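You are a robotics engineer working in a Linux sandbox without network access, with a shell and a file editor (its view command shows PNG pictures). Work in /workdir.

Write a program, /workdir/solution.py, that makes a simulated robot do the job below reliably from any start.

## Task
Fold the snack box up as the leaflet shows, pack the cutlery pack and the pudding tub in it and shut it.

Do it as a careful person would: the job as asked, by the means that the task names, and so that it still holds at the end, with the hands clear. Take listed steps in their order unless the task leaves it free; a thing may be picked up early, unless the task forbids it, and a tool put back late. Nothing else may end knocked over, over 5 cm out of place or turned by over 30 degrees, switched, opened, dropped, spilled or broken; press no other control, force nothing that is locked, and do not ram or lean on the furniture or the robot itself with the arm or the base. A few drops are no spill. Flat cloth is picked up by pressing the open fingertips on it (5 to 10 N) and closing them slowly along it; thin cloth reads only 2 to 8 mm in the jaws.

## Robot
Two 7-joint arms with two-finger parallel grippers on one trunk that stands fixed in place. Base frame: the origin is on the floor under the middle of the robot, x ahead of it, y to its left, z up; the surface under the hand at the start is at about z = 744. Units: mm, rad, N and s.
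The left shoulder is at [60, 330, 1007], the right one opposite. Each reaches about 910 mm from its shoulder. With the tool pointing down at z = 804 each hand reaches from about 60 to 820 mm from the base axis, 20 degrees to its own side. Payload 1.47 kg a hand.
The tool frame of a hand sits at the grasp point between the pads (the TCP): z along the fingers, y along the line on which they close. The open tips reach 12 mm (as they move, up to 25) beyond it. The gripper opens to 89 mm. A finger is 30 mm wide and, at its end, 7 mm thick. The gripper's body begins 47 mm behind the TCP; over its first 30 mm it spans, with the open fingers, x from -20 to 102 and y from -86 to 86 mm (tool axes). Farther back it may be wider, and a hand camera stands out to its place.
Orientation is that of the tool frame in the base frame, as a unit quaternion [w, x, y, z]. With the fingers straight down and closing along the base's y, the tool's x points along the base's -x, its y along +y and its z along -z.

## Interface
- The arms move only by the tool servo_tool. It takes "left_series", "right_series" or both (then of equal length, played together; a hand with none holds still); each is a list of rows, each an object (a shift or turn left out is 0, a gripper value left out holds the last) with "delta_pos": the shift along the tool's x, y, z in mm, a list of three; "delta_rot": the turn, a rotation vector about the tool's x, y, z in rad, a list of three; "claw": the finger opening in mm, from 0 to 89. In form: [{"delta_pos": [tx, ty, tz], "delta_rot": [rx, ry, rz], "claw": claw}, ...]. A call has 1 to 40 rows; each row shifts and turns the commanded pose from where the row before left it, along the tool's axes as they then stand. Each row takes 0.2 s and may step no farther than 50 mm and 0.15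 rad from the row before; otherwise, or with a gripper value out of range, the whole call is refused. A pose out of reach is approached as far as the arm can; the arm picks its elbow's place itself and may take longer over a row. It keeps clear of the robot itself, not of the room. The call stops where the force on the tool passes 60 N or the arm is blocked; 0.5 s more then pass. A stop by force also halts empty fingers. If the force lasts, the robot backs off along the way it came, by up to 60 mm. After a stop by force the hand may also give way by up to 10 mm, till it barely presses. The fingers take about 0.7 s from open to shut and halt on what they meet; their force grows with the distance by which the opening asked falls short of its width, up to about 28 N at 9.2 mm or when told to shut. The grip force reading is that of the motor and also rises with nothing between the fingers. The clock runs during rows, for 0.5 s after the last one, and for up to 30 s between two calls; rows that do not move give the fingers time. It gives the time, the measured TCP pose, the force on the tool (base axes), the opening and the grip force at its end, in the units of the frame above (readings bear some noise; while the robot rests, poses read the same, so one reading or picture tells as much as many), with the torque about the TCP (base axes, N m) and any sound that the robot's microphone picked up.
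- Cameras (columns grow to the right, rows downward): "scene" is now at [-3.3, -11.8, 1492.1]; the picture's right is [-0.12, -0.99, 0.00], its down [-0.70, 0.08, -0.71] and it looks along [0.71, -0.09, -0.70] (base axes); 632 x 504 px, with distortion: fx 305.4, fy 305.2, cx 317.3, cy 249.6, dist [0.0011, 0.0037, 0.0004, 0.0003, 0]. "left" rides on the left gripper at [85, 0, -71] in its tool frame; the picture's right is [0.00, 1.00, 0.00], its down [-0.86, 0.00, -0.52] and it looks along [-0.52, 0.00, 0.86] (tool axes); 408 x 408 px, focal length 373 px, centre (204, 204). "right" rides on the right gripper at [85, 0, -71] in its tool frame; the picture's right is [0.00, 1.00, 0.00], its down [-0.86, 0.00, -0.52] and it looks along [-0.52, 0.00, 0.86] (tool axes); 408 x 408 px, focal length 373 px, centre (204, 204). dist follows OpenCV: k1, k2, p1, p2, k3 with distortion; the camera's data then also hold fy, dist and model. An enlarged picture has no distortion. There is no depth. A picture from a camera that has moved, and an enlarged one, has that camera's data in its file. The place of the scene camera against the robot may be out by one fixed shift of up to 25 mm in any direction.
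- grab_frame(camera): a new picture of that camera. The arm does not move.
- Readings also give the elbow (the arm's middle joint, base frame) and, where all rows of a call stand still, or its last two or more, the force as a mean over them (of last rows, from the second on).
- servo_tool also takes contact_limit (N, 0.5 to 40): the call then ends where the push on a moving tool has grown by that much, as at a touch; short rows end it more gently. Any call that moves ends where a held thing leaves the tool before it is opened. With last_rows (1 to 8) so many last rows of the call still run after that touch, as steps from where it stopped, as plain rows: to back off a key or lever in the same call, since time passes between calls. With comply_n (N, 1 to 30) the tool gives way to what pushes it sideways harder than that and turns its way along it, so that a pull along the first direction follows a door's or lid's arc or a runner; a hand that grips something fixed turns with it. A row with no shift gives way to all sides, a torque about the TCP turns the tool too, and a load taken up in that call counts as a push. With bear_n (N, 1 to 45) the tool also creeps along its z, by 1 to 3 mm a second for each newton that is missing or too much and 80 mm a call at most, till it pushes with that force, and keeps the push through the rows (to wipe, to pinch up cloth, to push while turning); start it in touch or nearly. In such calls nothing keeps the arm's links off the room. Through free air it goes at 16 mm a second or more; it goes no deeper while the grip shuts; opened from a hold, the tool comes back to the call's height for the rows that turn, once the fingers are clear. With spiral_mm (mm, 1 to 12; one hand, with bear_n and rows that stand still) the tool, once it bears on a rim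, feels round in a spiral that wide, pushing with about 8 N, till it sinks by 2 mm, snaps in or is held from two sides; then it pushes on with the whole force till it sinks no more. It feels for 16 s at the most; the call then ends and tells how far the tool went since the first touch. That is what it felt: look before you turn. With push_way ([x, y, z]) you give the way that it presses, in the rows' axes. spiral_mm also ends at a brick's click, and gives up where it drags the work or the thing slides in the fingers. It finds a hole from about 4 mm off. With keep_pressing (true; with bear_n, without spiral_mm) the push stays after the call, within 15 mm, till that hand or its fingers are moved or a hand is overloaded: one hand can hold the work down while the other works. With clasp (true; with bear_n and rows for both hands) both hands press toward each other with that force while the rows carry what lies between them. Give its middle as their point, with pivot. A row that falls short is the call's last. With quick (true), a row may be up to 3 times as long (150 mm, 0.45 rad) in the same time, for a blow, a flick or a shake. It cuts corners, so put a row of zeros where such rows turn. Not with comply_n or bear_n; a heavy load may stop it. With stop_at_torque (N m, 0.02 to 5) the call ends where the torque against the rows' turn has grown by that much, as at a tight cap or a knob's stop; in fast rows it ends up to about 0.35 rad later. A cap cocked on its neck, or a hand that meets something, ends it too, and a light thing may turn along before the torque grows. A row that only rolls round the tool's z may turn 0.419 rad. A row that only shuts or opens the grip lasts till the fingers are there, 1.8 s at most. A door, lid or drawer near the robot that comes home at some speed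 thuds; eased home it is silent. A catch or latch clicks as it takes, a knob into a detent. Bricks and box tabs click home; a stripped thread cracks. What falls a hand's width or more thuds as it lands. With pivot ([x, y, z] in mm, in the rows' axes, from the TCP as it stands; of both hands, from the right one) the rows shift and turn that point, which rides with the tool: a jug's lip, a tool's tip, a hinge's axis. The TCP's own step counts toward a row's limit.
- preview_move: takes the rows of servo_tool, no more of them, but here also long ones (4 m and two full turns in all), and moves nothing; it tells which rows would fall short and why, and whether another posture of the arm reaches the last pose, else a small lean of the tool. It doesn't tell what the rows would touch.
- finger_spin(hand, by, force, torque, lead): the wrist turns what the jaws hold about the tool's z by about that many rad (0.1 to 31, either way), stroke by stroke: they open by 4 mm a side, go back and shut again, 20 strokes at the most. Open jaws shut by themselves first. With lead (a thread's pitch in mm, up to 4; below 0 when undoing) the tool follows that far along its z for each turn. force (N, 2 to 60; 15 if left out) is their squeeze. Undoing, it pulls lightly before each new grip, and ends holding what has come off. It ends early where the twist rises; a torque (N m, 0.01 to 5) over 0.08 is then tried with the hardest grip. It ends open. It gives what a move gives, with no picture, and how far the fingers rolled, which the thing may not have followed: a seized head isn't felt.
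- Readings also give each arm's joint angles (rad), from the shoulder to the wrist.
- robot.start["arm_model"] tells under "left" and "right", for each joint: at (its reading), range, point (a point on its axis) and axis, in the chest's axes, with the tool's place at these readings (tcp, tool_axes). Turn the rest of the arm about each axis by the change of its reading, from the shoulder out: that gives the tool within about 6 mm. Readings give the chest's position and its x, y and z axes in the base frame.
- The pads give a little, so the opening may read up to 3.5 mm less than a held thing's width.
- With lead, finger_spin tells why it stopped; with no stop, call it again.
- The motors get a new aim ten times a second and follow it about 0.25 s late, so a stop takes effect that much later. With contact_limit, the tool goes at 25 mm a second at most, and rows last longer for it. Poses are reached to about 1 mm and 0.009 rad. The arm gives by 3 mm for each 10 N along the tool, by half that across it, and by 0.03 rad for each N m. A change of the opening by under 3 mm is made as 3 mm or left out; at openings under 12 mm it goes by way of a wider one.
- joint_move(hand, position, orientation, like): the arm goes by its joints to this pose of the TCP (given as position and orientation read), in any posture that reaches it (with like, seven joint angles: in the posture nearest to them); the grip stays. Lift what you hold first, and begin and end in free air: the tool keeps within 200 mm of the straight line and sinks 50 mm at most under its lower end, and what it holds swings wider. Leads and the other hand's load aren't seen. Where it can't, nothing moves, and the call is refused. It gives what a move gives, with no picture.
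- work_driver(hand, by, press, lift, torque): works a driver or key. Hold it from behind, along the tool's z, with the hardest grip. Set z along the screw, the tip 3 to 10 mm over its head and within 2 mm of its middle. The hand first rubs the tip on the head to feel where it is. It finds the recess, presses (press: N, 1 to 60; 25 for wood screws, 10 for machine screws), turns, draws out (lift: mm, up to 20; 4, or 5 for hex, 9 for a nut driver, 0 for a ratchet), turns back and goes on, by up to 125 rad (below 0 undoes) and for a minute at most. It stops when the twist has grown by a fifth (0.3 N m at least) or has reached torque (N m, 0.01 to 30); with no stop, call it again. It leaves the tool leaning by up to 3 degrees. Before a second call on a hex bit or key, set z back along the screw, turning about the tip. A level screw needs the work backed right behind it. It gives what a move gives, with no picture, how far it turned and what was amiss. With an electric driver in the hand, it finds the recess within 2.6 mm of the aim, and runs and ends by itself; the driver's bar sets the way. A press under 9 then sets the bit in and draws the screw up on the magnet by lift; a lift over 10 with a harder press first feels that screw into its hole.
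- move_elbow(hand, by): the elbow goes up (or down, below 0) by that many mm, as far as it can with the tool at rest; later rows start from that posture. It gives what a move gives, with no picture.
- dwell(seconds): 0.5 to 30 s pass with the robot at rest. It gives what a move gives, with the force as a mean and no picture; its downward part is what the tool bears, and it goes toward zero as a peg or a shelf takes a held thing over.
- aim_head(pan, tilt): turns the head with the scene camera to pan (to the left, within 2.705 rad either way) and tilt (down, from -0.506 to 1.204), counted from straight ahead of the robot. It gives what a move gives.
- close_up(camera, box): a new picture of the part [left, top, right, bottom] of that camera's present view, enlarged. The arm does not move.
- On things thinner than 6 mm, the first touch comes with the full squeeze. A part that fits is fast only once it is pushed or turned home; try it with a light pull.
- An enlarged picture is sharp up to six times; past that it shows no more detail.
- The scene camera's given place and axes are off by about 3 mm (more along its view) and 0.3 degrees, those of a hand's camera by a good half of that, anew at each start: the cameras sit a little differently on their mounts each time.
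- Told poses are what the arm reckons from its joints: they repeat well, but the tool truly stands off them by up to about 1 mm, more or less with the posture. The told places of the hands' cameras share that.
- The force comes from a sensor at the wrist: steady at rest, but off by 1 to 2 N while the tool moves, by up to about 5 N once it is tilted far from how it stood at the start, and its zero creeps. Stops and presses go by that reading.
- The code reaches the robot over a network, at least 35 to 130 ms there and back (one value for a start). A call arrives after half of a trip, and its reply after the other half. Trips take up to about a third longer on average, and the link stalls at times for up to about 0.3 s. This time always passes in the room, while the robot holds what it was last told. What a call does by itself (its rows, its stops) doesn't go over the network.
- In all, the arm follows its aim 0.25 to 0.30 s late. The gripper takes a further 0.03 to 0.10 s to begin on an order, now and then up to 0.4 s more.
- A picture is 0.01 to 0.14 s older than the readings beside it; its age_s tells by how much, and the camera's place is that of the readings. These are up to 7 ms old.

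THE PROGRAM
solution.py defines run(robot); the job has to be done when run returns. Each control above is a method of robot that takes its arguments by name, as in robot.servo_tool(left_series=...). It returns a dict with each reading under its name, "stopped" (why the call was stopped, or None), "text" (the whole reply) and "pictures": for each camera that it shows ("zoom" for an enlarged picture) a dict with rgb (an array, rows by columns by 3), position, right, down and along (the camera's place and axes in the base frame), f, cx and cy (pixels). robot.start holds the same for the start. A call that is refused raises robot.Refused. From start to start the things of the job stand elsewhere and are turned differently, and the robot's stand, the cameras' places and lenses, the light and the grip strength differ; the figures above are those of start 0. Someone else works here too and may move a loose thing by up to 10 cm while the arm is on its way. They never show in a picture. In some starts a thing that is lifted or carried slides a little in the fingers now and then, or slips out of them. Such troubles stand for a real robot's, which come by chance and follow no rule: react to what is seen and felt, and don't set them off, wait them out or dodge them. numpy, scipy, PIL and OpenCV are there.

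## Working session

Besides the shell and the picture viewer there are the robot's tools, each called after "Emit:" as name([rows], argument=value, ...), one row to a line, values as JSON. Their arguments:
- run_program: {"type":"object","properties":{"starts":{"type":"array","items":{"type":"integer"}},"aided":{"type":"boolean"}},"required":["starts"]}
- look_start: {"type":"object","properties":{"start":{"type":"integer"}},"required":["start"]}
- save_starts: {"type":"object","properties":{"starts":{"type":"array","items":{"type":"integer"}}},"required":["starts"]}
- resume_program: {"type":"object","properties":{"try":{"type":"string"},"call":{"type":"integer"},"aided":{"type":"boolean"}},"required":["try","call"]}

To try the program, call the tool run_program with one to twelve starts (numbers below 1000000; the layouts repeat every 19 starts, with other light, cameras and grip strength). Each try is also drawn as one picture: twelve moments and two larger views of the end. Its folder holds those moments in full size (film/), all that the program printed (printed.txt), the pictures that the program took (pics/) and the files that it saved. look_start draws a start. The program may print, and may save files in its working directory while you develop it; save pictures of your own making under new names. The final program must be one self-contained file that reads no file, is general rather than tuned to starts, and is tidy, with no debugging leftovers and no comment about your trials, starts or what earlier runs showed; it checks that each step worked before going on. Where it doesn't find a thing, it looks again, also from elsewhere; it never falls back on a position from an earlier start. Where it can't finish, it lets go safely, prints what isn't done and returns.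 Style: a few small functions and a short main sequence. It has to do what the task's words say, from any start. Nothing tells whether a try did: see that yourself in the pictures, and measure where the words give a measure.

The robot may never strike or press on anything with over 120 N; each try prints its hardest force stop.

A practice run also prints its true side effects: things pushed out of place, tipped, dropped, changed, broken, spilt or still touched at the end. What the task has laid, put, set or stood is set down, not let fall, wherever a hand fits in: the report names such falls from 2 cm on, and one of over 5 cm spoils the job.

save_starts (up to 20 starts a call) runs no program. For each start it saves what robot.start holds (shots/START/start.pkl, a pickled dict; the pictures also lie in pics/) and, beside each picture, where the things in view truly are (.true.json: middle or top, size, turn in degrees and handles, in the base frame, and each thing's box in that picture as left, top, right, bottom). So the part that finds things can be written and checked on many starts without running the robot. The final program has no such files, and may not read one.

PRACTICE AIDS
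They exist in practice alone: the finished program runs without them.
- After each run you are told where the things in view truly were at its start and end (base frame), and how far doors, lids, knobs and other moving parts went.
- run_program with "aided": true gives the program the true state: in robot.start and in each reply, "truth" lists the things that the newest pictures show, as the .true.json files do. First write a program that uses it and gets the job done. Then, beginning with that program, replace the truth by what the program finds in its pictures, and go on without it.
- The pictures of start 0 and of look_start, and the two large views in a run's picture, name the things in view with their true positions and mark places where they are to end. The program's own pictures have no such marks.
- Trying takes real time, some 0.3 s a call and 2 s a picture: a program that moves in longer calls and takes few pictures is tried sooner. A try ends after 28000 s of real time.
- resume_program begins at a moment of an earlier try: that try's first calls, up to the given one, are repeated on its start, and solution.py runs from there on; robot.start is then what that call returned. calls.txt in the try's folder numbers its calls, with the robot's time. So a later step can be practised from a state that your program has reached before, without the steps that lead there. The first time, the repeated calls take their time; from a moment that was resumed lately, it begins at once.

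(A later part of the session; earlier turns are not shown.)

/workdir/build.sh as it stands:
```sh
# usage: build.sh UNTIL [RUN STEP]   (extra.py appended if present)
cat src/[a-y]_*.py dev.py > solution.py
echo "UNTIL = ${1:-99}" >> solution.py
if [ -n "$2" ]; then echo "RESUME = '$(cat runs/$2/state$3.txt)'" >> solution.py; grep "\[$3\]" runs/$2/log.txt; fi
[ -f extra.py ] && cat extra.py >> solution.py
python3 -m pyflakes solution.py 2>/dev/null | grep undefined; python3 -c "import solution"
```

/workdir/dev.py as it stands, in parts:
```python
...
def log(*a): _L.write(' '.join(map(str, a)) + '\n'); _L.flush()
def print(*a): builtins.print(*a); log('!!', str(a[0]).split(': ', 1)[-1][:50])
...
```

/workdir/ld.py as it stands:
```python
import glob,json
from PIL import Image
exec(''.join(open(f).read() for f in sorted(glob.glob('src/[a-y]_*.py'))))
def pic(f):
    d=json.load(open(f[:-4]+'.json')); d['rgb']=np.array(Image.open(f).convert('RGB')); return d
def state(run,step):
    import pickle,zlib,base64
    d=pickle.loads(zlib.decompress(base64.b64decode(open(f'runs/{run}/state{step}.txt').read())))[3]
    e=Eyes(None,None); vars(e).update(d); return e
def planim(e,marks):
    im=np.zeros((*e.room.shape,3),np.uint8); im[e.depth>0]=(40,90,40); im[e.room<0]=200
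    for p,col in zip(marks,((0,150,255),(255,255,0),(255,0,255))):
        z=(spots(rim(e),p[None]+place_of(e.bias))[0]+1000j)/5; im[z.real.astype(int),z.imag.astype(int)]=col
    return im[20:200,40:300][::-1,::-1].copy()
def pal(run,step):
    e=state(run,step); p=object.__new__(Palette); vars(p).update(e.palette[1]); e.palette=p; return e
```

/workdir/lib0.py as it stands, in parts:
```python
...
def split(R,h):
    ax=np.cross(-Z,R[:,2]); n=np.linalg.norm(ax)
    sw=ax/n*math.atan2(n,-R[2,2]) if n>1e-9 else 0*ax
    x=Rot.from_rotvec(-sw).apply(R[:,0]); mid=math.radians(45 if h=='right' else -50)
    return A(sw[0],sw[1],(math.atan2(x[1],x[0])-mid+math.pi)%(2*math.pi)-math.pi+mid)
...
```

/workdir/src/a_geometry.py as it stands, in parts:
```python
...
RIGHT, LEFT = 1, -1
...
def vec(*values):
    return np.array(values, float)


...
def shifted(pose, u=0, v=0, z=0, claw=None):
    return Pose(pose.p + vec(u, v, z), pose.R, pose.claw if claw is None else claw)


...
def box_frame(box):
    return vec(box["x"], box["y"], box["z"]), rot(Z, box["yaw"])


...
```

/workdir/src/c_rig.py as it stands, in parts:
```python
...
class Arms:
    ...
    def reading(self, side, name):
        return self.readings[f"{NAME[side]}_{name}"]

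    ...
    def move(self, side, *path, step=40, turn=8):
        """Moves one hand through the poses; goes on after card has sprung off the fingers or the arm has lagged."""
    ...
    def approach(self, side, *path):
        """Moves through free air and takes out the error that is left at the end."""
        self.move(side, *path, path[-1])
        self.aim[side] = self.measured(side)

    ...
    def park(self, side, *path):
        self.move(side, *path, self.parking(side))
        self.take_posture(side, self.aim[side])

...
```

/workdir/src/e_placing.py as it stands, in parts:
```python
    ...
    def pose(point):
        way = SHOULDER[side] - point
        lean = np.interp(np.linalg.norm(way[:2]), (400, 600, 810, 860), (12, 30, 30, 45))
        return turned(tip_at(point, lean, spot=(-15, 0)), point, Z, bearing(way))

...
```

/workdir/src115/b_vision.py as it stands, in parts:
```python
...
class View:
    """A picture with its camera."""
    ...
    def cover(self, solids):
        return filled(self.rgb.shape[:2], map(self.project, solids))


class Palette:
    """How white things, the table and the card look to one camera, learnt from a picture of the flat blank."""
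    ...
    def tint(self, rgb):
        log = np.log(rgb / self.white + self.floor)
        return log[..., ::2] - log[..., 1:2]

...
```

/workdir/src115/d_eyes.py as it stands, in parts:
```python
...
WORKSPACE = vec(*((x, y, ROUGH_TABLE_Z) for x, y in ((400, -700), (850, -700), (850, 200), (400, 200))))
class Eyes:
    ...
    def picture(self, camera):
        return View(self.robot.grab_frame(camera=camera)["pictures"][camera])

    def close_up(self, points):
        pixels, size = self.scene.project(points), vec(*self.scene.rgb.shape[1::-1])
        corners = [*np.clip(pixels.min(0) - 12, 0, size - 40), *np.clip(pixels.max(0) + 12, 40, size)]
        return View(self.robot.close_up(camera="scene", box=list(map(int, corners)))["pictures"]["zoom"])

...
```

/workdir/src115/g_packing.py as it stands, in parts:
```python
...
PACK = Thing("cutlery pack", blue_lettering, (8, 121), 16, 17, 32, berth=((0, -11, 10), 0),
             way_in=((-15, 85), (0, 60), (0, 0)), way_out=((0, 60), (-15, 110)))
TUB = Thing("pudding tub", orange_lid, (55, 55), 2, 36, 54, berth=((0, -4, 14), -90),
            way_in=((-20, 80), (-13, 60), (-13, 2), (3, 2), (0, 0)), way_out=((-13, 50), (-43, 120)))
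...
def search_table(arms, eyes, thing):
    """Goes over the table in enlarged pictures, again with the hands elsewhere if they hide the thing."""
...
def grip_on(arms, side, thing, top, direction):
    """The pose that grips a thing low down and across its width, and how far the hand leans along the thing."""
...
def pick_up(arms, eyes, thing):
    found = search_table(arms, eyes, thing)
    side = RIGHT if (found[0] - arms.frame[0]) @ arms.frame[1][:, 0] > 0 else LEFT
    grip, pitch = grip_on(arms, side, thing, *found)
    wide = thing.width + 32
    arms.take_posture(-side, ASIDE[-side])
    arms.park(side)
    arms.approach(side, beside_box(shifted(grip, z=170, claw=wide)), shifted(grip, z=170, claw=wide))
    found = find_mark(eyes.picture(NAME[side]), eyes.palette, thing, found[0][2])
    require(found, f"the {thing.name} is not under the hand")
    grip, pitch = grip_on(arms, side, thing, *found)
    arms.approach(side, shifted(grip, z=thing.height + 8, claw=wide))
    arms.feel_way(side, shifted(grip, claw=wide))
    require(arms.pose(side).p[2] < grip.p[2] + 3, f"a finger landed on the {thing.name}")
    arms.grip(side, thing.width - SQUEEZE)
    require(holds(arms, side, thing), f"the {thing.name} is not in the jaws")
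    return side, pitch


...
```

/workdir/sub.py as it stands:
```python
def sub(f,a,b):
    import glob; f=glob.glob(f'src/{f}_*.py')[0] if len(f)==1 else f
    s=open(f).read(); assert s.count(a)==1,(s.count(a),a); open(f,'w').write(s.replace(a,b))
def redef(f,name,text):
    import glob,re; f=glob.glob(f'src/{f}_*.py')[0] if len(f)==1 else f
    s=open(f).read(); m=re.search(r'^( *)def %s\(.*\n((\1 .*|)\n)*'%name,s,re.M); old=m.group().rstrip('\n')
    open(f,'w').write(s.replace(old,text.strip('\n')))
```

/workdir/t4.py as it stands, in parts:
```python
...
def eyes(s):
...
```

View /workdir/m0.png

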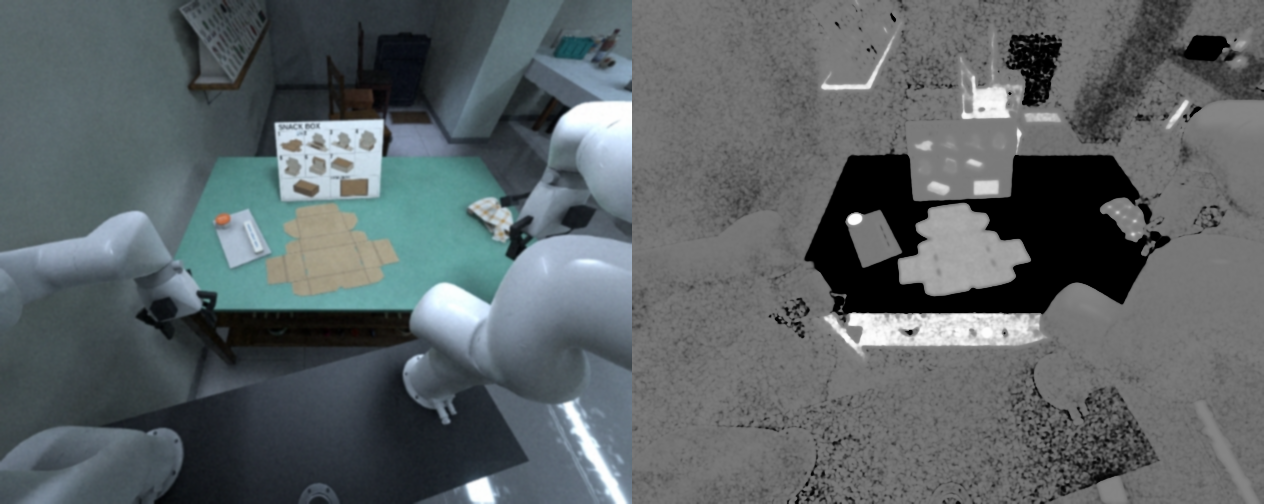

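View /workdir/m.png

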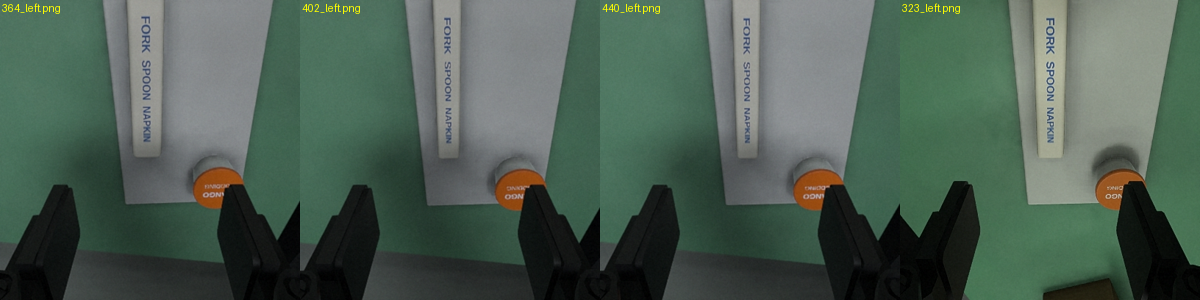

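```bash
cd /workdir && cat > extra.py <<'E'
def griptest(arms, eyes):
    arms.frame = box_frame({**eyes.box,'yaw':-95}); side=LEFT
    for thing,asks in ((PACK,(31.5,30.5,29.5,28.5,27.5,26,24)),(TUB,(54.5,53.5,52.5,51.5,50.5,49.5,47))):
        o=thing.name
        for ask in asks:
            if ask==asks[0]:
                found = search_table(arms, eyes, thing); arms.park(side)
            else: arms.move(side,shifted(grip,z=100,claw=wide))
            eyes.close_up(found[0]+60*vec(X,Y,-X,-Y)); T=arms.robot.T[thing.name]
            top=vec(*T['centre'][:2],found[0][2]); z0=T['centre'][2]
            grip, pitch = grip_on(arms, side, thing, top, T['yaw']); wide = thing.width + 25
            arms.approach(side, shifted(grip, z=100, claw=wide),shifted(grip, z=45, claw=wide)); arms.move(side, shifted(grip, claw=wide),step=8)
            arms.grip(side,ask); o+=' | %.1f: %.1f/%.1fN'%(ask,arms.pose(side).claw,arms.reading(side,'grasp_force'))
            if arms.readings.get('heard'): o+=' CRACK'
            arms.move(side,shifted(grip,z=45,claw=ask),step=15); arms.move(side,shifted(grip,z=45,v=50,claw=ask),shifted(grip,z=45,claw=ask),step=25); eyes.picture('left'); T=arms.robot.T.get(thing.name)
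            o+=' %.1f up%s'%(arms.pose(side).claw,T and round(T['centre'][2]-z0))
            arms.move(side,shifted(grip,z=.5,claw=ask),step=10); arms.grip(side,wide)
        arms.move(side,shifted(grip,z=150,claw=wide)); arms.grip(side,asks[2]); o+=' empty %.1f/%.1fN'%(arms.pose(side).claw,arms.reading(side,'grasp_force')); log(o)
STEPS=STEPS[:2]+(('g',griptest),)
E
sh build.sh
cat > t19.py <<'E'
from ld import *
seen=set()
for d in sorted(glob.glob('runs/0[789]?_*')+glob.glob('runs/11[58]_*'))[::-1]:
    s=int(d.split('start')[1]); f=d+'/pics/005_scene.png'
    if s in seen or not glob.glob(f): continue
    seen.add(s); v=View(pic(f)); p=Palette(v,v.cover([WORKSPACE])>0); w=np.log(p.white)[::2]; p.white=np.ones(3)
    px=v.rgb.reshape(-1,3); g=np.median(p.tint(px[px.sum(1)>np.median(px.sum(1))]),0)
    px=v.rgb[300:].reshape(-1,3); h=np.median(p.tint(px[px.sum(1)>np.percentile(px.sum(1),85)]),0)
    print(s,w.round(2),g.round(2),h.round(2),(p.tints[1:]+w-h).round(2).ravel())
E
python3 t19.py
```

```text
67 [ 0.03 -0.13] [-0.12  0.04] [-0.11  0.1 ] [-0.34 -0.11  0.24 -0.31]
63 [-0.04 -0.06] [-0.07 -0.05] [-0.05  0.01] [-0.37 -0.23  0.16 -0.27]
57 [ 0.01 -0.06] [-0.03 -0.07] [-0.02 -0.05] [-0.24 -0.16  0.23 -0.23]
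52 [-0.02  0.02] [-0.01 -0.02] [-0. -0.] [-0.21 -0.09  0.16 -0.21]
51 [-0.01  0.  ] [-0.03 -0.04] [-0.01  0.02] [-0.23 -0.07  0.18 -0.31]
45 [-0.05 -0.03] [-0.09 -0.08] [-0.06 -0.02] [-0.26 -0.17  0.14 -0.26]
43 [-0.05 -0.07] [-0.09 -0.11] [-0.05 -0.06] [-0.28 -0.18  0.12 -0.27]
42 [-0.12 -0.15] [-0.16 -0.15] [-0.13 -0.13] [-0.39 -0.22  0.19 -0.28]
41 [-0.1   0.01] [-0.13 -0.02] [-0.11  0.01] [-0.28 -0.12  0.14 -0.27]
40 [ 0.04 -0.05] [ 0.01 -0.01] [0.03 0.01] [-0.27 -0.17  0.24 -0.24]
39 [-0.   -0.14] [-0.03 -0.14] [ 0.01 -0.08] [-0.36 -0.18  0.13 -0.29]
8 [-0.06  0.07] [-0.04  0.02] [-0.03  0.06] [-0.4  -0.29  0.15 -0.34]
6 [-0.16 -0.03] [-0.18 -0.04] [-0.17 -0.05] [-0.38 -0.07  0.16 -0.15]
28 [-0.09 -0.1 ] [-0.12 -0.09] [-0.09 -0.04] [-0.39 -0.27  0.17 -0.31]
18 [-0.05 -0.  ] [-0.08 -0.  ] [-0.07  0.01] [-0.25 -0.01  0.15 -0.22]
17 [-0.11  0.01] [-0.12 -0.01] [-0.09  0.03] [-0.31 -0.08  0.15 -0.28]
16 [-0.02 -0.12] [-0.06 -0.14] [-0.01 -0.12] [-0.34 -0.09  0.17 -0.21]
15 [-0.1  -0.01] [-0.07 -0.01] [-0.03  0.02] [-0.31 -0.11  0.13 -0.3 ]
13 [-0.16 -0.02] [-0.17 -0.03] [-0.15  0.01] [-0.35 -0.05  0.16 -0.28]
12 [ 0.01 -0.  ] [-0.01  0.01] [0.02 0.02] [-0.37 -0.01  0.17 -0.26]
11 [-0.   -0.11] [-0.01 -0.11] [ 0.02 -0.06] [-0.3  -0.11  0.17 -0.21]
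0 [-0.09 -0.05] [-0.11 -0.12] [-0.08 -0.02] [-0.31 -0.18  0.16 -0.32]
37 [-0.08  0.04] [-0.11  0.01] [-0.09  0.05] [-0.23 -0.18  0.16 -0.27]
36 [ 0.13 -0.13] [ 0.1  -0.17] [ 0.12 -0.12] [-0.36 -0.13  0.22 -0.33]
34 [-0.02 -0.06] [-0.02 -0.07] [-0.01 -0.06] [-0.21 -0.05  0.16 -0.22]
31 [-0.04 -0.01] [-0.06 -0.01] [-0.04  0.01] [-0.24 -0.02  0.18 -0.25]
29 [-0.01  0.03] [-0.03  0.01] [-0.02  0.07] [-0.27 -0.16  0.17 -0.34]
23 [-0.02 -0.08] [-0.05 -0.1 ] [-0.02 -0.05] [-0.26 -0.06  0.19 -0.34]
22 [-0.04  0.05] [-0.07  0.04] [-0.03  0.08] [-0.34 -0.09  0.14 -0.31]
20 [-0.08 -0.09] [-0.09 -0.07] [-0.07 -0.04] [-0.28 -0.06  0.17 -0.23]
19 [-0.01 -0.07] [-0.02 -0.1 ] [-0.01 -0.04] [-0.23 -0.14  0.19 -0.33]
14 [-0.06 -0.04] [-0.06 -0.07] [-0.04 -0.02] [-0.36 -0.06  0.2  -0.29]
7 [-0.03  0.01] [-0.06  0.01] [-0.04  0.04] [-0.32 -0.03  0.16 -0.26]
5 [-0.09 -0.03] [-0.12 -0.06] [-0.09 -0.02] [-0.39 -0.21  0.2  -0.25]
2 [ 0.06 -0.02] [ 0.04 -0.01] [0.04 0.01] [-0.2  -0.19  0.21 -0.25]
9 [ 0.1  -0.09] [ 0.08 -0.11] [ 0.1  -0.06] [-0.35 -0.21  0.13 -0.3 ]
1 [-0.03 -0.1 ] [-0.05 -0.11] [-0.03 -0.06] [-0.23 -0.12  0.18 -0.2 ]
3 [-0.01 -0.04] [-0.04 -0.09] [-0.02 -0.03] [-0.24 -0.13  0.15 -0.24]
```

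Emit:
run_program(starts=[63,39,52,42], aided=true)

```text
start 63: the program ran to its end; ended at 236 s after 199 calls; force stops 0; side effects: snack cutlery broken; picture: runs/119_start63/film.png
truly, at the start (base frame, mm): snack box middle [428.0, -80.0, 743.0], turned -77.0 degrees; cutlery pack middle [473.0, 196.0, 760.0], turned 89.0 degrees; snack box inside top [432.0, -79.0, 744.0], turned -77.0 degrees; pudding tub middle [396.0, 310.0, 768.0], turned 1.0 degrees; white kitchen board middle [432.0, 230.0, 747.0], turned 1.0 degrees; snack box right outer wall middle [457.0, -209.0, 743.0], turned to 0.0 degrees (shut 90.0, open 0.0); snack box right wall top middle [465.0, -242.0, 743.0], turned to -0.0 degrees (shut 90.0, open 0.0); snack box right front ear middle [370.0, -221.0, 743.0], turned to -0.0 degrees (shut 90.0, open 0.0); snack box right back ear middle [541.0, -182.0, 743.0], turned to 0.0 degrees (shut 90.0, open 0.0); snack box front wall middle [341.0, -100.0, 743.0], turned to -0.0 degrees (shut 90.0, open 0.0); snack box right inner wall middle [472.0, -274.0, 743.0], turned to -0.0 degrees (shut 90.0, open 0.0); snack box back wall middle [516.0, -61.0, 743.0], turned to 0.0 degrees (shut 90.0, open 0.0); snack box right lid wing middle [629.0, -154.0, 743.0], turned to 0.0 degrees (shut 90.0, open 0.0); snack box lid middle [602.0, -41.0, 743.0], turned to -0.0 degrees (shut 90.0, open 0.0); snack box left outer wall middle [399.0, 48.0, 743.0], turned to 0.0 degrees (shut 90.0, open 0.0); snack box left front ear middle [315.0, 22.0, 743.0], turned to -0.0 degrees (shut 90.0, open 0.0)
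truly, at the end (base frame, mm): snack box middle [429.0, -80.0, 743.0], turned -77.0 degrees; cutlery pack middle [469.0, 198.0, 760.0], turned 88.0 degrees; snack box inside top [432.0, -79.0, 744.0], turned -77.0 degrees; pudding tub middle [394.0, 309.0, 768.0], turned 0.0 degrees; white kitchen board middle [432.0, 231.0, 747.0], turned 1.0 degrees; snack box left inner wall middle [385.0, 113.0, 743.0], turned to -0.0 degrees (shut 90.0, open 0.0); snack box left wall top middle [392.0, 81.0, 743.0], turned to -0.0 degrees (shut 90.0, open 0.0); snack box left outer wall middle [399.0, 49.0, 743.0], turned to 0.0 degrees (shut 90.0, open 0.0); snack box left back ear middle [487.0, 61.0, 743.0], turned to 0.0 degrees (shut 90.0, open 0.0); snack box right front ear middle [370.0, -221.0, 743.0], turned to 0.0 degrees (shut 90.0, open 0.0); snack box left lid wing middle [578.0, 73.0, 743.0], turned to 0.0 degrees (shut 90.0, open 0.0); snack box left front ear middle [315.0, 22.0, 743.0], turned to 0.0 degrees (shut 90.0, open 0.0); snack box right wall top middle [465.0, -241.0, 743.0], turned to -0.0 degrees (shut 90.0, open 0.0); snack box right inner wall middle [472.0, -273.0, 743.0], turned to -0.0 degrees (shut 90.0, open 0.0); snack box right outer wall middle [458.0, -209.0, 743.0], turned to 0.0 degrees (shut 90.0, open 0.0); snack box right back ear middle [542.0, -182.0, 743.0], turned to 0.0 degrees (shut 90.0, open 0.0)
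truly, parts that move: snack box right outer wall turns from 90 (shut) to 0 (open) degrees: 0 at the start, 0 to 0 on the way, 0 at the end; snack box right wall top turns from 90 (shut) to 0 (open) degrees: -0 at the start, -0 to -0 on the way, -0 at the end; snack box right front ear turns from 90 (shut) to 0 (open) degrees: -0 at the start, -0 to -0 on the way, 0 at the end; snack box right back ear turns from 90 (shut) to 0 (open) degrees: 0 at the start, 0 to 0 on the way, 0 at the end; snack box front wall turns from 90 (shut) to 0 (open) degrees: -0 at the start, -0 to -0 on the way, 0 at the end; snack box right inner wall turns from 90 (shut) to 0 (open) degrees: -0 at the start, -0 to -0 on the way, -0 at the end; snack box back wall turns from 90 (shut) to 0 (open) degrees: 0 at the start, 0 to 0 on the way, 0 at the end; snack box right lid wing turns from 90 (shut) to 0 (open) degrees: 0 at the start, 0 to 0 on the way, 0 at the end

start 39: the program ran to its end; ended at 209 s after 169 calls; force stops 0; side effects: snack cutlery broken; picture: runs/119_start39/film.png
truly, at the start (base frame, mm): snack box middle [440.0, -171.0, 742.0], turned -68.0 degrees; cutlery pack middle [669.0, 250.0, 757.0], turned -121.0 degrees; snack box inside top [443.0, -169.0, 743.0], turned -68.0 degrees; pudding tub middle [679.0, 113.0, 767.0], turned 151.0 degrees; snack box front wall middle [357.0, -204.0, 742.0], turned to 0.0 degrees (shut 90.0, open 0.0); snack box back wall middle [523.0, -138.0, 742.0], turned to -0.0 degrees (shut 90.0, open 0.0); snack box right outer wall middle [488.0, -294.0, 742.0], turned to -0.0 degrees (shut 90.0, open 0.0); snack box right front ear middle [404.0, -319.0, 742.0], turned to -0.0 degrees (shut 90.0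, open 0.0); snack box left outer wall middle [391.0, -48.0, 742.0], turned to -0.0 degrees (shut 90.0, open 0.0); snack box left front ear middle [312.0, -88.0, 742.0], turned to -0.0 degrees (shut 90.0, open 0.0); snack box right back ear middle [567.0, -254.0, 742.0], turned to 0.0 degrees (shut 90.0, open 0.0); snack box right wall top middle [501.0, -324.0, 742.0], turned to -0.0 degrees (shut 90.0, open 0.0); snack box left back ear middle [475.0, -23.0, 742.0], turned to 0.0 degrees (shut 90.0, open 0.0); snack box left wall top middle [379.0, -17.0, 742.0], turned to -0.0 degrees (shut 90.0, open 0.0); snack box right inner wall middle [513.0, -355.0, 742.0], turned to 0.0 degrees (shut 90.0, open 0.0); snack box lid middle [605.0, -105.0, 742.0], turned to -0.0 degrees (shut 90.0, open 0.0)
truly, at the end (base frame, mm): snack box middle [441.0, -170.0, 742.0], turned -68.0 degrees; cutlery pack middle [668.0, 251.0, 757.0], turned -121.0 degrees; snack box inside top [445.0, -169.0, 743.0], turned -68.0 degrees; pudding tub middle [680.0, 115.0, 767.0], turned 150.0 degrees; white kitchen board middle [687.0, 200.0, 745.0], turned 151.0 degrees; snack box left lid wing middle [565.0, 4.0, 742.0], turned to 0.0 degrees (shut 90.0, open 0.0); snack box tuck flap middle [685.0, -73.0, 742.0], turned to 0.0 degrees (shut 90.0, open 0.0); snack box lid middle [606.0, -104.0, 742.0], turned to 0.0 degrees (shut 90.0, open 0.0); snack box left back ear middle [477.0, -22.0, 742.0], turned to 0.0 degrees (shut 90.0, open 0.0); snack box back wall middle [524.0, -137.0, 742.0], turned to -0.0 degrees (shut 90.0, open 0.0); snack box left wall top middle [380.0, -17.0, 742.0], turned to -0.0 degrees (shut 90.0, open 0.0); snack box left inner wall middle [368.0, 14.0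, 742.0], turned to -0.0 degrees (shut 90.0, open 0.0); snack box left outer wall middle [392.0, -47.0, 742.0], turned to 0.0 degrees (shut 90.0, open 0.0); snack box right lid wing middle [650.0, -211.0, 742.0], turned to 0.0 degrees (shut 90.0, open 0.0); snack box right front ear middle [405.0, -318.0, 742.0], turned to 0.0 degrees (shut 90.0, open 0.0); snack box right back ear middle [568.0, -253.0, 742.0], turned to 0.0 degrees (shut 90.0, open 0.0)
truly, parts that move: snack box front wall turns from 90 (shut) to 0 (open) degrees: 0 at the start, 0 to 0 on the way, 0 at the end; snack box back wall turns from 90 (shut) to 0 (open) degrees: -0 at the start, -0 to -0 on the way, -0 at the end; snack box right outer wall turns from 90 (shut) to 0 (open) degrees: -0 at the start, -0 to -0 on the way, 0 at the end; snack box right front ear turns from 90 (shut) to 0 (open) degrees: -0 at the start, -0 to -0 on the way, 0 at the end; snack box left outer wall turns from 90 (shut) to 0 (open) degrees: -0 at the start, -0 to -0 on the way, 0 at the end; snack box left front ear turns from 90 (shut) to 0 (open) degrees: -0 at the start, -0 to -0 on the way, 0 at the end; snack box right back ear turns from 90 (shut) to 0 (open) degrees: 0 at the start, 0 to 0 on the way, 0 at the end; snack box right wall top turns from 90 (shut) to 0 (open) degrees: -0 at the start, -0 to -0 on the way, -0 at the end

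start 52: the program ran to its end; ended at 238 s after 188 calls; force stops 0; side effects: snack pudding broken; picture: runs/119_start52/film.png
truly, at the start (base frame, mm): snack box middle [593.0, -206.0, 749.0], turned -66.0 degrees; cutlery pack middle [722.0, 286.0, 764.0], turned 115.0 degrees; snack box inside top [597.0, -204.0, 750.0], turned -66.0 degrees; pudding tub middle [603.0, 354.0, 774.0], turned 27.0 degrees; snack box left front ear middle [462.0, -128.0, 749.0], turned to -0.0 degrees (shut 90.0, open 0.0); snack box front wall middle [511.0, -242.0, 749.0], turned to 0.0 degrees (shut 90.0, open 0.0); snack box left outer wall middle [539.0, -85.0, 749.0], turned to -0.0 degrees (shut 90.0, open 0.0); snack box left wall top middle [525.0, -55.0, 749.0], turned to 0.0 degrees (shut 90.0, open 0.0); snack box left inner wall middle [512.0, -25.0, 749.0], turned to 0.0 degrees (shut 90.0, open 0.0); snack box left back ear middle [622.0, -56.0, 749.0], turned to 0.0 degrees (shut 90.0, open 0.0); snack box right front ear middle [564.0, -355.0, 749.0], turned to -0.0 degrees (shut 90.0, open 0.0); snack box back wall middle [675.0, -169.0, 749.0], turned to -0.0 degrees (shut 90.0, open 0.0); white kitchen board middle [671.0, 299.0, 752.0], turned 27.0 degrees; snack box right outer wall middle [647.0, -326.0, 749.0], turned to -0.0 degrees (shut 90.0, open 0.0); snack box right wall top middle [661.0, -356.0, 749.0], turned to -0.0 degrees (shut 90.0, open 0.0); snack box left lid wing middle [709.0, -26.0, 749.0], turned to 0.0 degrees (shut 90.0, open 0.0)
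truly, at the end (base frame, mm): snack box middle [594.0, -205.0, 749.0], turned -66.0 degrees; cutlery pack middle [719.0, 283.0, 764.0], turned 115.0 degrees; snack box inside top [597.0, -204.0, 750.0], turned -66.0 degrees; pudding tub middle [604.0, 355.0, 774.0], turned 28.0 degrees; white kitchen board middle [671.0, 299.0, 752.0], turned 27.0 degrees; snack box right front ear middle [564.0, -355.0, 749.0], turned to 0.0 degrees (shut 90.0, open 0.0); snack box front wall middle [512.0, -242.0, 749.0], turned to 0.0 degrees (shut 90.0, open 0.0); snack box right outer wall middle [648.0, -326.0, 749.0], turned to 0.0 degrees (shut 90.0, open 0.0); snack box right wall top middle [661.0, -356.0, 749.0], turned to -0.0 degrees (shut 90.0, open 0.0); snack box right inner wall middle [675.0, -386.0, 749.0], turned to -0.0 degrees (shut 90.0, open 0.0); snack box right back ear middle [725.0, -283.0, 749.0], turned to 0.0 degrees (shut 90.0, open 0.0); snack box left inner wall middle [513.0, -24.0, 749.0], turned to -0.0 degrees (shut 90.0, open 0.0); snack box left front ear middle [463.0, -128.0, 749.0], turned to 0.0 degrees (shut 90.0, open 0.0); snack box left lid wing middle [710.0, -26.0, 749.0], turned to 0.0 degrees (shut 90.0, open 0.0); snack box back wall middle [675.0, -169.0, 749.0], turned to -0.0 degrees (shut 90.0, open 0.0)
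truly, parts that move: snack box left front ear turns from 90 (shut) to 0 (open) degrees: -0 at the start, -0 to -0 on the way, 0 at the end; snack box front wall turns from 90 (shut) to 0 (open) degrees: 0 at the start, 0 to 0 on the way, 0 at the end; snack box left outer wall turns from 90 (shut) to 0 (open) degrees: -0 at the start, -0 to -0 on the way, 0 at the end; snack box left wall top turns from 90 (shut) to 0 (open) degrees: 0 at the start, 0 to 0 on the way, -0 at the end; snack box left inner wall turns from 90 (shut) to 0 (open) degrees: 0 at the start, 0 to 0 on the way, -0 at the end; snack box left back ear turns from 90 (shut) to 0 (open) degrees: 0 at the start, 0 to 0 on the way, 0 at the end; snack box right front ear turns from 90 (shut) to 0 (open) degrees: -0 at the start, -0 to -0 on the way, 0 at the end; snack box back wall turns from 90 (shut) to 0 (open) degrees: -0 at the start, -0 to -0 on the way, -0 at the end

start 42: the program ran to its end; ended at 221 s after 169 calls; force stops 0; side effects: none; picture: runs/119_start42/film.png
truly, at the start (base frame, mm): snack box middle [521.0, -176.0, 735.0], turned -95.0 degrees; cutlery pack middle [557.0, 112.0, 750.0], turned -25.0 degrees; snack box inside top [525.0, -177.0, 736.0], turned -95.0 degrees; pudding tub middle [692.0, 136.0, 760.0], turned -113.0 degrees; snack box right wall top middle [505.0, -341.0, 735.0], turned to 0.0 degrees (shut 90.0, open 0.0); snack box right outer wall middle [508.0, -308.0, 735.0], turned to -0.0 degrees (shut 90.0, open 0.0); snack box right inner wall middle [502.0, -373.0, 735.0], turned to 0.0 degrees (shut 90.0, open 0.0); snack box right back ear middle [596.0, -308.0, 735.0], turned to 0.0 degrees (shut 90.0, open 0.0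); snack box right front ear middle [421.0, -292.0, 735.0], turned to -0.0 degrees (shut 90.0, open 0.0); white kitchen board middle [605.0, 135.0, 738.0], turned -113.0 degrees; snack box left inner wall middle [539.0, 21.0, 735.0], turned to 0.0 degrees (shut 90.0, open 0.0); snack box right lid wing middle [688.0, -309.0, 735.0], turned to 0.0 degrees (shut 90.0, open 0.0); snack box back wall middle [610.0, -185.0, 735.0], turned to -0.0 degrees (shut 90.0, open 0.0); snack box left wall top middle [536.0, -12.0, 735.0], turned to 0.0 degrees (shut 90.0, open 0.0); snack box left front ear middle [445.0, -44.0, 735.0], turned to -0.0 degrees (shut 90.0, open 0.0); snack box front wall middle [432.0, -168.0, 735.0], turned to 0.0 degrees (shut 90.0, open 0.0)
truly, at the end (base frame, mm): snack box middle [522.0, -176.0, 735.0], turned -95.0 degrees; cutlery pack middle [556.0, 110.0, 750.0], turned -25.0 degrees; snack box inside top [526.0, -176.0, 736.0], turned -95.0 degrees; pudding tub middle [693.0, 137.0, 760.0], turned -118.0 degrees; white kitchen board middle [605.0, 135.0, 738.0], turned -113.0 degrees; snack box left inner wall middle [540.0, 21.0, 735.0], turned to -0.0 degrees (shut 90.0, open 0.0); snack box left back ear middle [621.0, -60.0, 735.0], turned to 0.0 degrees (shut 90.0, open 0.0); snack box left wall top middle [537.0, -11.0, 735.0], turned to -0.0 degrees (shut 90.0, open 0.0); snack box left lid wing middle [711.0, -78.0, 735.0], turned to 0.0 degrees (shut 90.0, open 0.0); snack box left outer wall middle [534.0, -45.0, 735.0], turned to 0.0 degrees (shut 90.0, open 0.0); snack box left front ear middle [446.0, -44.0, 735.0], turned to 0.0 degrees (shut 90.0, open 0.0); snack box lid middle [699.0, -193.0, 735.0], turned to 0.0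 degrees (shut 90.0, open 0.0); snack box back wall middle [611.0, -184.0, 735.0], turned to -0.0 degrees (shut 90.0, open 0.0); snack box tuck flap middle [784.0, -201.0, 735.0], turned to -0.0 degrees (shut 90.0, open 0.0); snack box front wall middle [433.0, -167.0, 735.0], turned to 0.0 degrees (shut 90.0, open 0.0); snack box right front ear middle [422.0, -291.0, 735.0], turned to 0.0 degrees (shut 90.0, open 0.0)
truly, parts that move: snack box right wall top turns from 90 (shut) to 0 (open) degrees: 0 at the start, 0 to 0 on the way, -0 at the end; snack box right outer wall turns from 90 (shut) to 0 (open) degrees: -0 at the start, -0 to -0 on the way, 0 at the end; snack box right inner wall turns from 90 (shut) to 0 (open) degrees: 0 at the start, 0 to 0 on the way, -0 at the end; snack box right back ear turns from 90 (shut) to 0 (open) degrees: 0 at the start, 0 to 0 on the way, 0 at the end; snack box right front ear turns from 90 (shut) to 0 (open) degrees: -0 at the start, -0 to -0 on the way, 0 at the end; snack box left inner wall turns from 90 (shut) to 0 (open) degrees: 0 at the start, 0 to 0 on the way, -0 at the end; snack box right lid wing turns from 90 (shut) to 0 (open) degrees: 0 at the start, 0 to 0 on the way, 0 at the end; snack box back wall turns from 90 (shut) to 0 (open) degrees: -0 at the start, -0 to -0 on the way, -0 at the end
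```

```bash
cd /workdir && for d in runs/119*; do echo $d; grep -v '^#' $d/log.txt | cut -c1-330; done
```

```text
runs/119_start39
  stop#36 griptest+12 stopped in row 1 (left hand): the held thing left the tool; the commanded pose is now the 
  heard#36 griptest+12 crack [0, 0]
cutlery pack | 31.5: 31.9/0.4N 31.9 up45 | 30.5: 30.5/0.0N CRACK 30.5 up0 | 29.5: 29.3/0.0N 29.3 up0 | 28.5: 28.3/0.0N 28.3 up0 | 27.5: 27.1/0.1N 27.1 up0 | 26.0: 26.4/0.1N 26.4 up0 | 24.0: 25.7/6.1N 25.7 up46 empty 29.3/0.1N
pudding tub | 54.5: 54.7/0.2N 54.7 up26 | 53.5: 54.0/1.3N 54.0 up44 | 52.5: 53.5/3.8N 53.5 up45 | 51.5: 53.3/4.7N 53.3 up45 | 50.5: 52.8/7.7N 52.8 up44 | 49.5: 52.3/9.2N 52.3 up44 | 47.0: 51.6/15.5N 51.6 up43 empty 52.1/0.0N
END #169 t=209
runs/119_start42
  stop#36 griptest+12 stopped in row 1 (left hand): the held thing left the tool; the commanded pose is now the 
cutlery pack | 31.5: 31.9/0.1N 31.9 up0 | 30.5: 30.9/0.0N 30.9 up0 | 29.5: 30.0/0.7N 30.0 up46 | 28.5: 29.6/4.0N 29.6 up45 | 27.5: 29.6/6.3N 29.6 up46 | 26.0: 29.2/11.2N 29.2 up45 | 24.0: 28.8/12.2N 28.8 up43 empty 29.2/0.0N
pudding tub | 54.5: 54.8/0.3N 54.8 up0 | 53.5: 54.0/1.2N 54.0 up34 | 52.5: 53.1/1.9N 53.1 up45 | 51.5: 52.7/3.7N 52.7 up45 | 50.5: 52.5/5.4N 52.5 up28 | 49.5: 51.7/7.3N 51.7 up44 | 47.0: 49.6/8.9N 49.1 up44 empty 52.7/0.1N
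END #169 t=221
runs/119_start52
cutlery pack | 31.5: 31.9/0.6N 31.9 up45 | 30.5: 31.3/9.6N 31.6 up45 | 29.5: 31.6/6.9N 31.6 up46 | 28.5: 31.3/9.7N 31.3 up46 | 27.5: 31.3/13.6N 31.3 up45 | 26.0: 31.3/14.9N 31.3 up46 | 24.0: 29.4/15.1N 29.4 up46 empty 29.4/0.1N
  heard#139 griptest+12 crack [0, 1]
  stop#140 griptest+14 stopped in row 1 (left hand): the held thing left the tool; the commanded pose is now the 
pudding tub | 54.5: 55.2/0.6N 55.2 up45 | 53.5: 53.9/2.5N 53.9 up45 | 52.5: 52.4/0.0N CRACK 53.6 up0 | 51.5: 51.5/0.1N 51.5 up0 | 50.5: 50.5/0.0N 50.8 up23 | 49.5: 49.9/0.1N 49.9 up44 | 47.0: 48.7/3.8N 48.7 up45 empty 52.4/0.0N
END #188 t=238
runs/119_start63
  stop#51 griptest+14 stopped in row 3 (left hand): the held thing left the tool; the commanded pose is now the 
  heard#51 griptest+14 crack [0, 0]
cutlery pack | 31.5: 32.0/0.4N 32.0 up45 | 30.5: 30.4/13.5N 32.0 up0 | 29.5: 30.1/0.0N 30.1 up0 | 28.5: 28.8/0.0N 28.8 up0 | 27.5: 28.2/0.0N 28.2 up0 | 26.0: 25.9/0.0N 25.9 up0 | 24.0: 25.3/3.0N 25.3 up45 empty 28.8/0.0N
pudding tub | 54.5: 55.0/1.4N 55.0 up45 | 53.5: 54.7/16.6N 55.0 up45 | 52.5: 54.7/6.3N 54.7 up45 | 51.5: 54.4/9.9N 54.4 up45 | 50.5: 54.4/13.9N 54.4 up45 | 49.5: 54.1/15.4N 54.1 up44 | 47.0: 53.8/26.2N 53.8 up45 empty 52.5/0.0N
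END #199 t=236
```

```bash
cd /workdir && grep -l crack runs/*/log.txt runs/*/printed.txt 2>/dev/null | tr '\n' ' '; python3 - <<'E'
from sub import *
sub('extra.py',"((PACK,(31.5,30.5,29.5,28.5,27.5,26,24)),(TUB,(54.5,53.5,52.5,51.5,50.5,49.5,47)))","((PACK,(26.1,26,26,25,25,24,24,22,0,27.5,27.5,27.5)),(TUB,(49.1,49,48,48,47,47,45,0,50.5,50.5)))")
sub('extra.py',"wide = thing.width + 25","wide = thing.width + 32")
sub('extra.py',"o+=' %.1f up%s'%(arms.pose(side).claw,","o+=' %.1f/%.0f u%s'%(arms.pose(side).claw,arms.reading(side,'grasp_force'),")
sub('extra.py',"' | %.1f: %.1f/%.1fN'","' | %g: %.1f/%.0f'")
E
sh build.sh
```

```text
runs/118_start63/log.txt runs/119_start39/log.txt runs/119_start52/log.txt runs/119_start63/log.txt 
```

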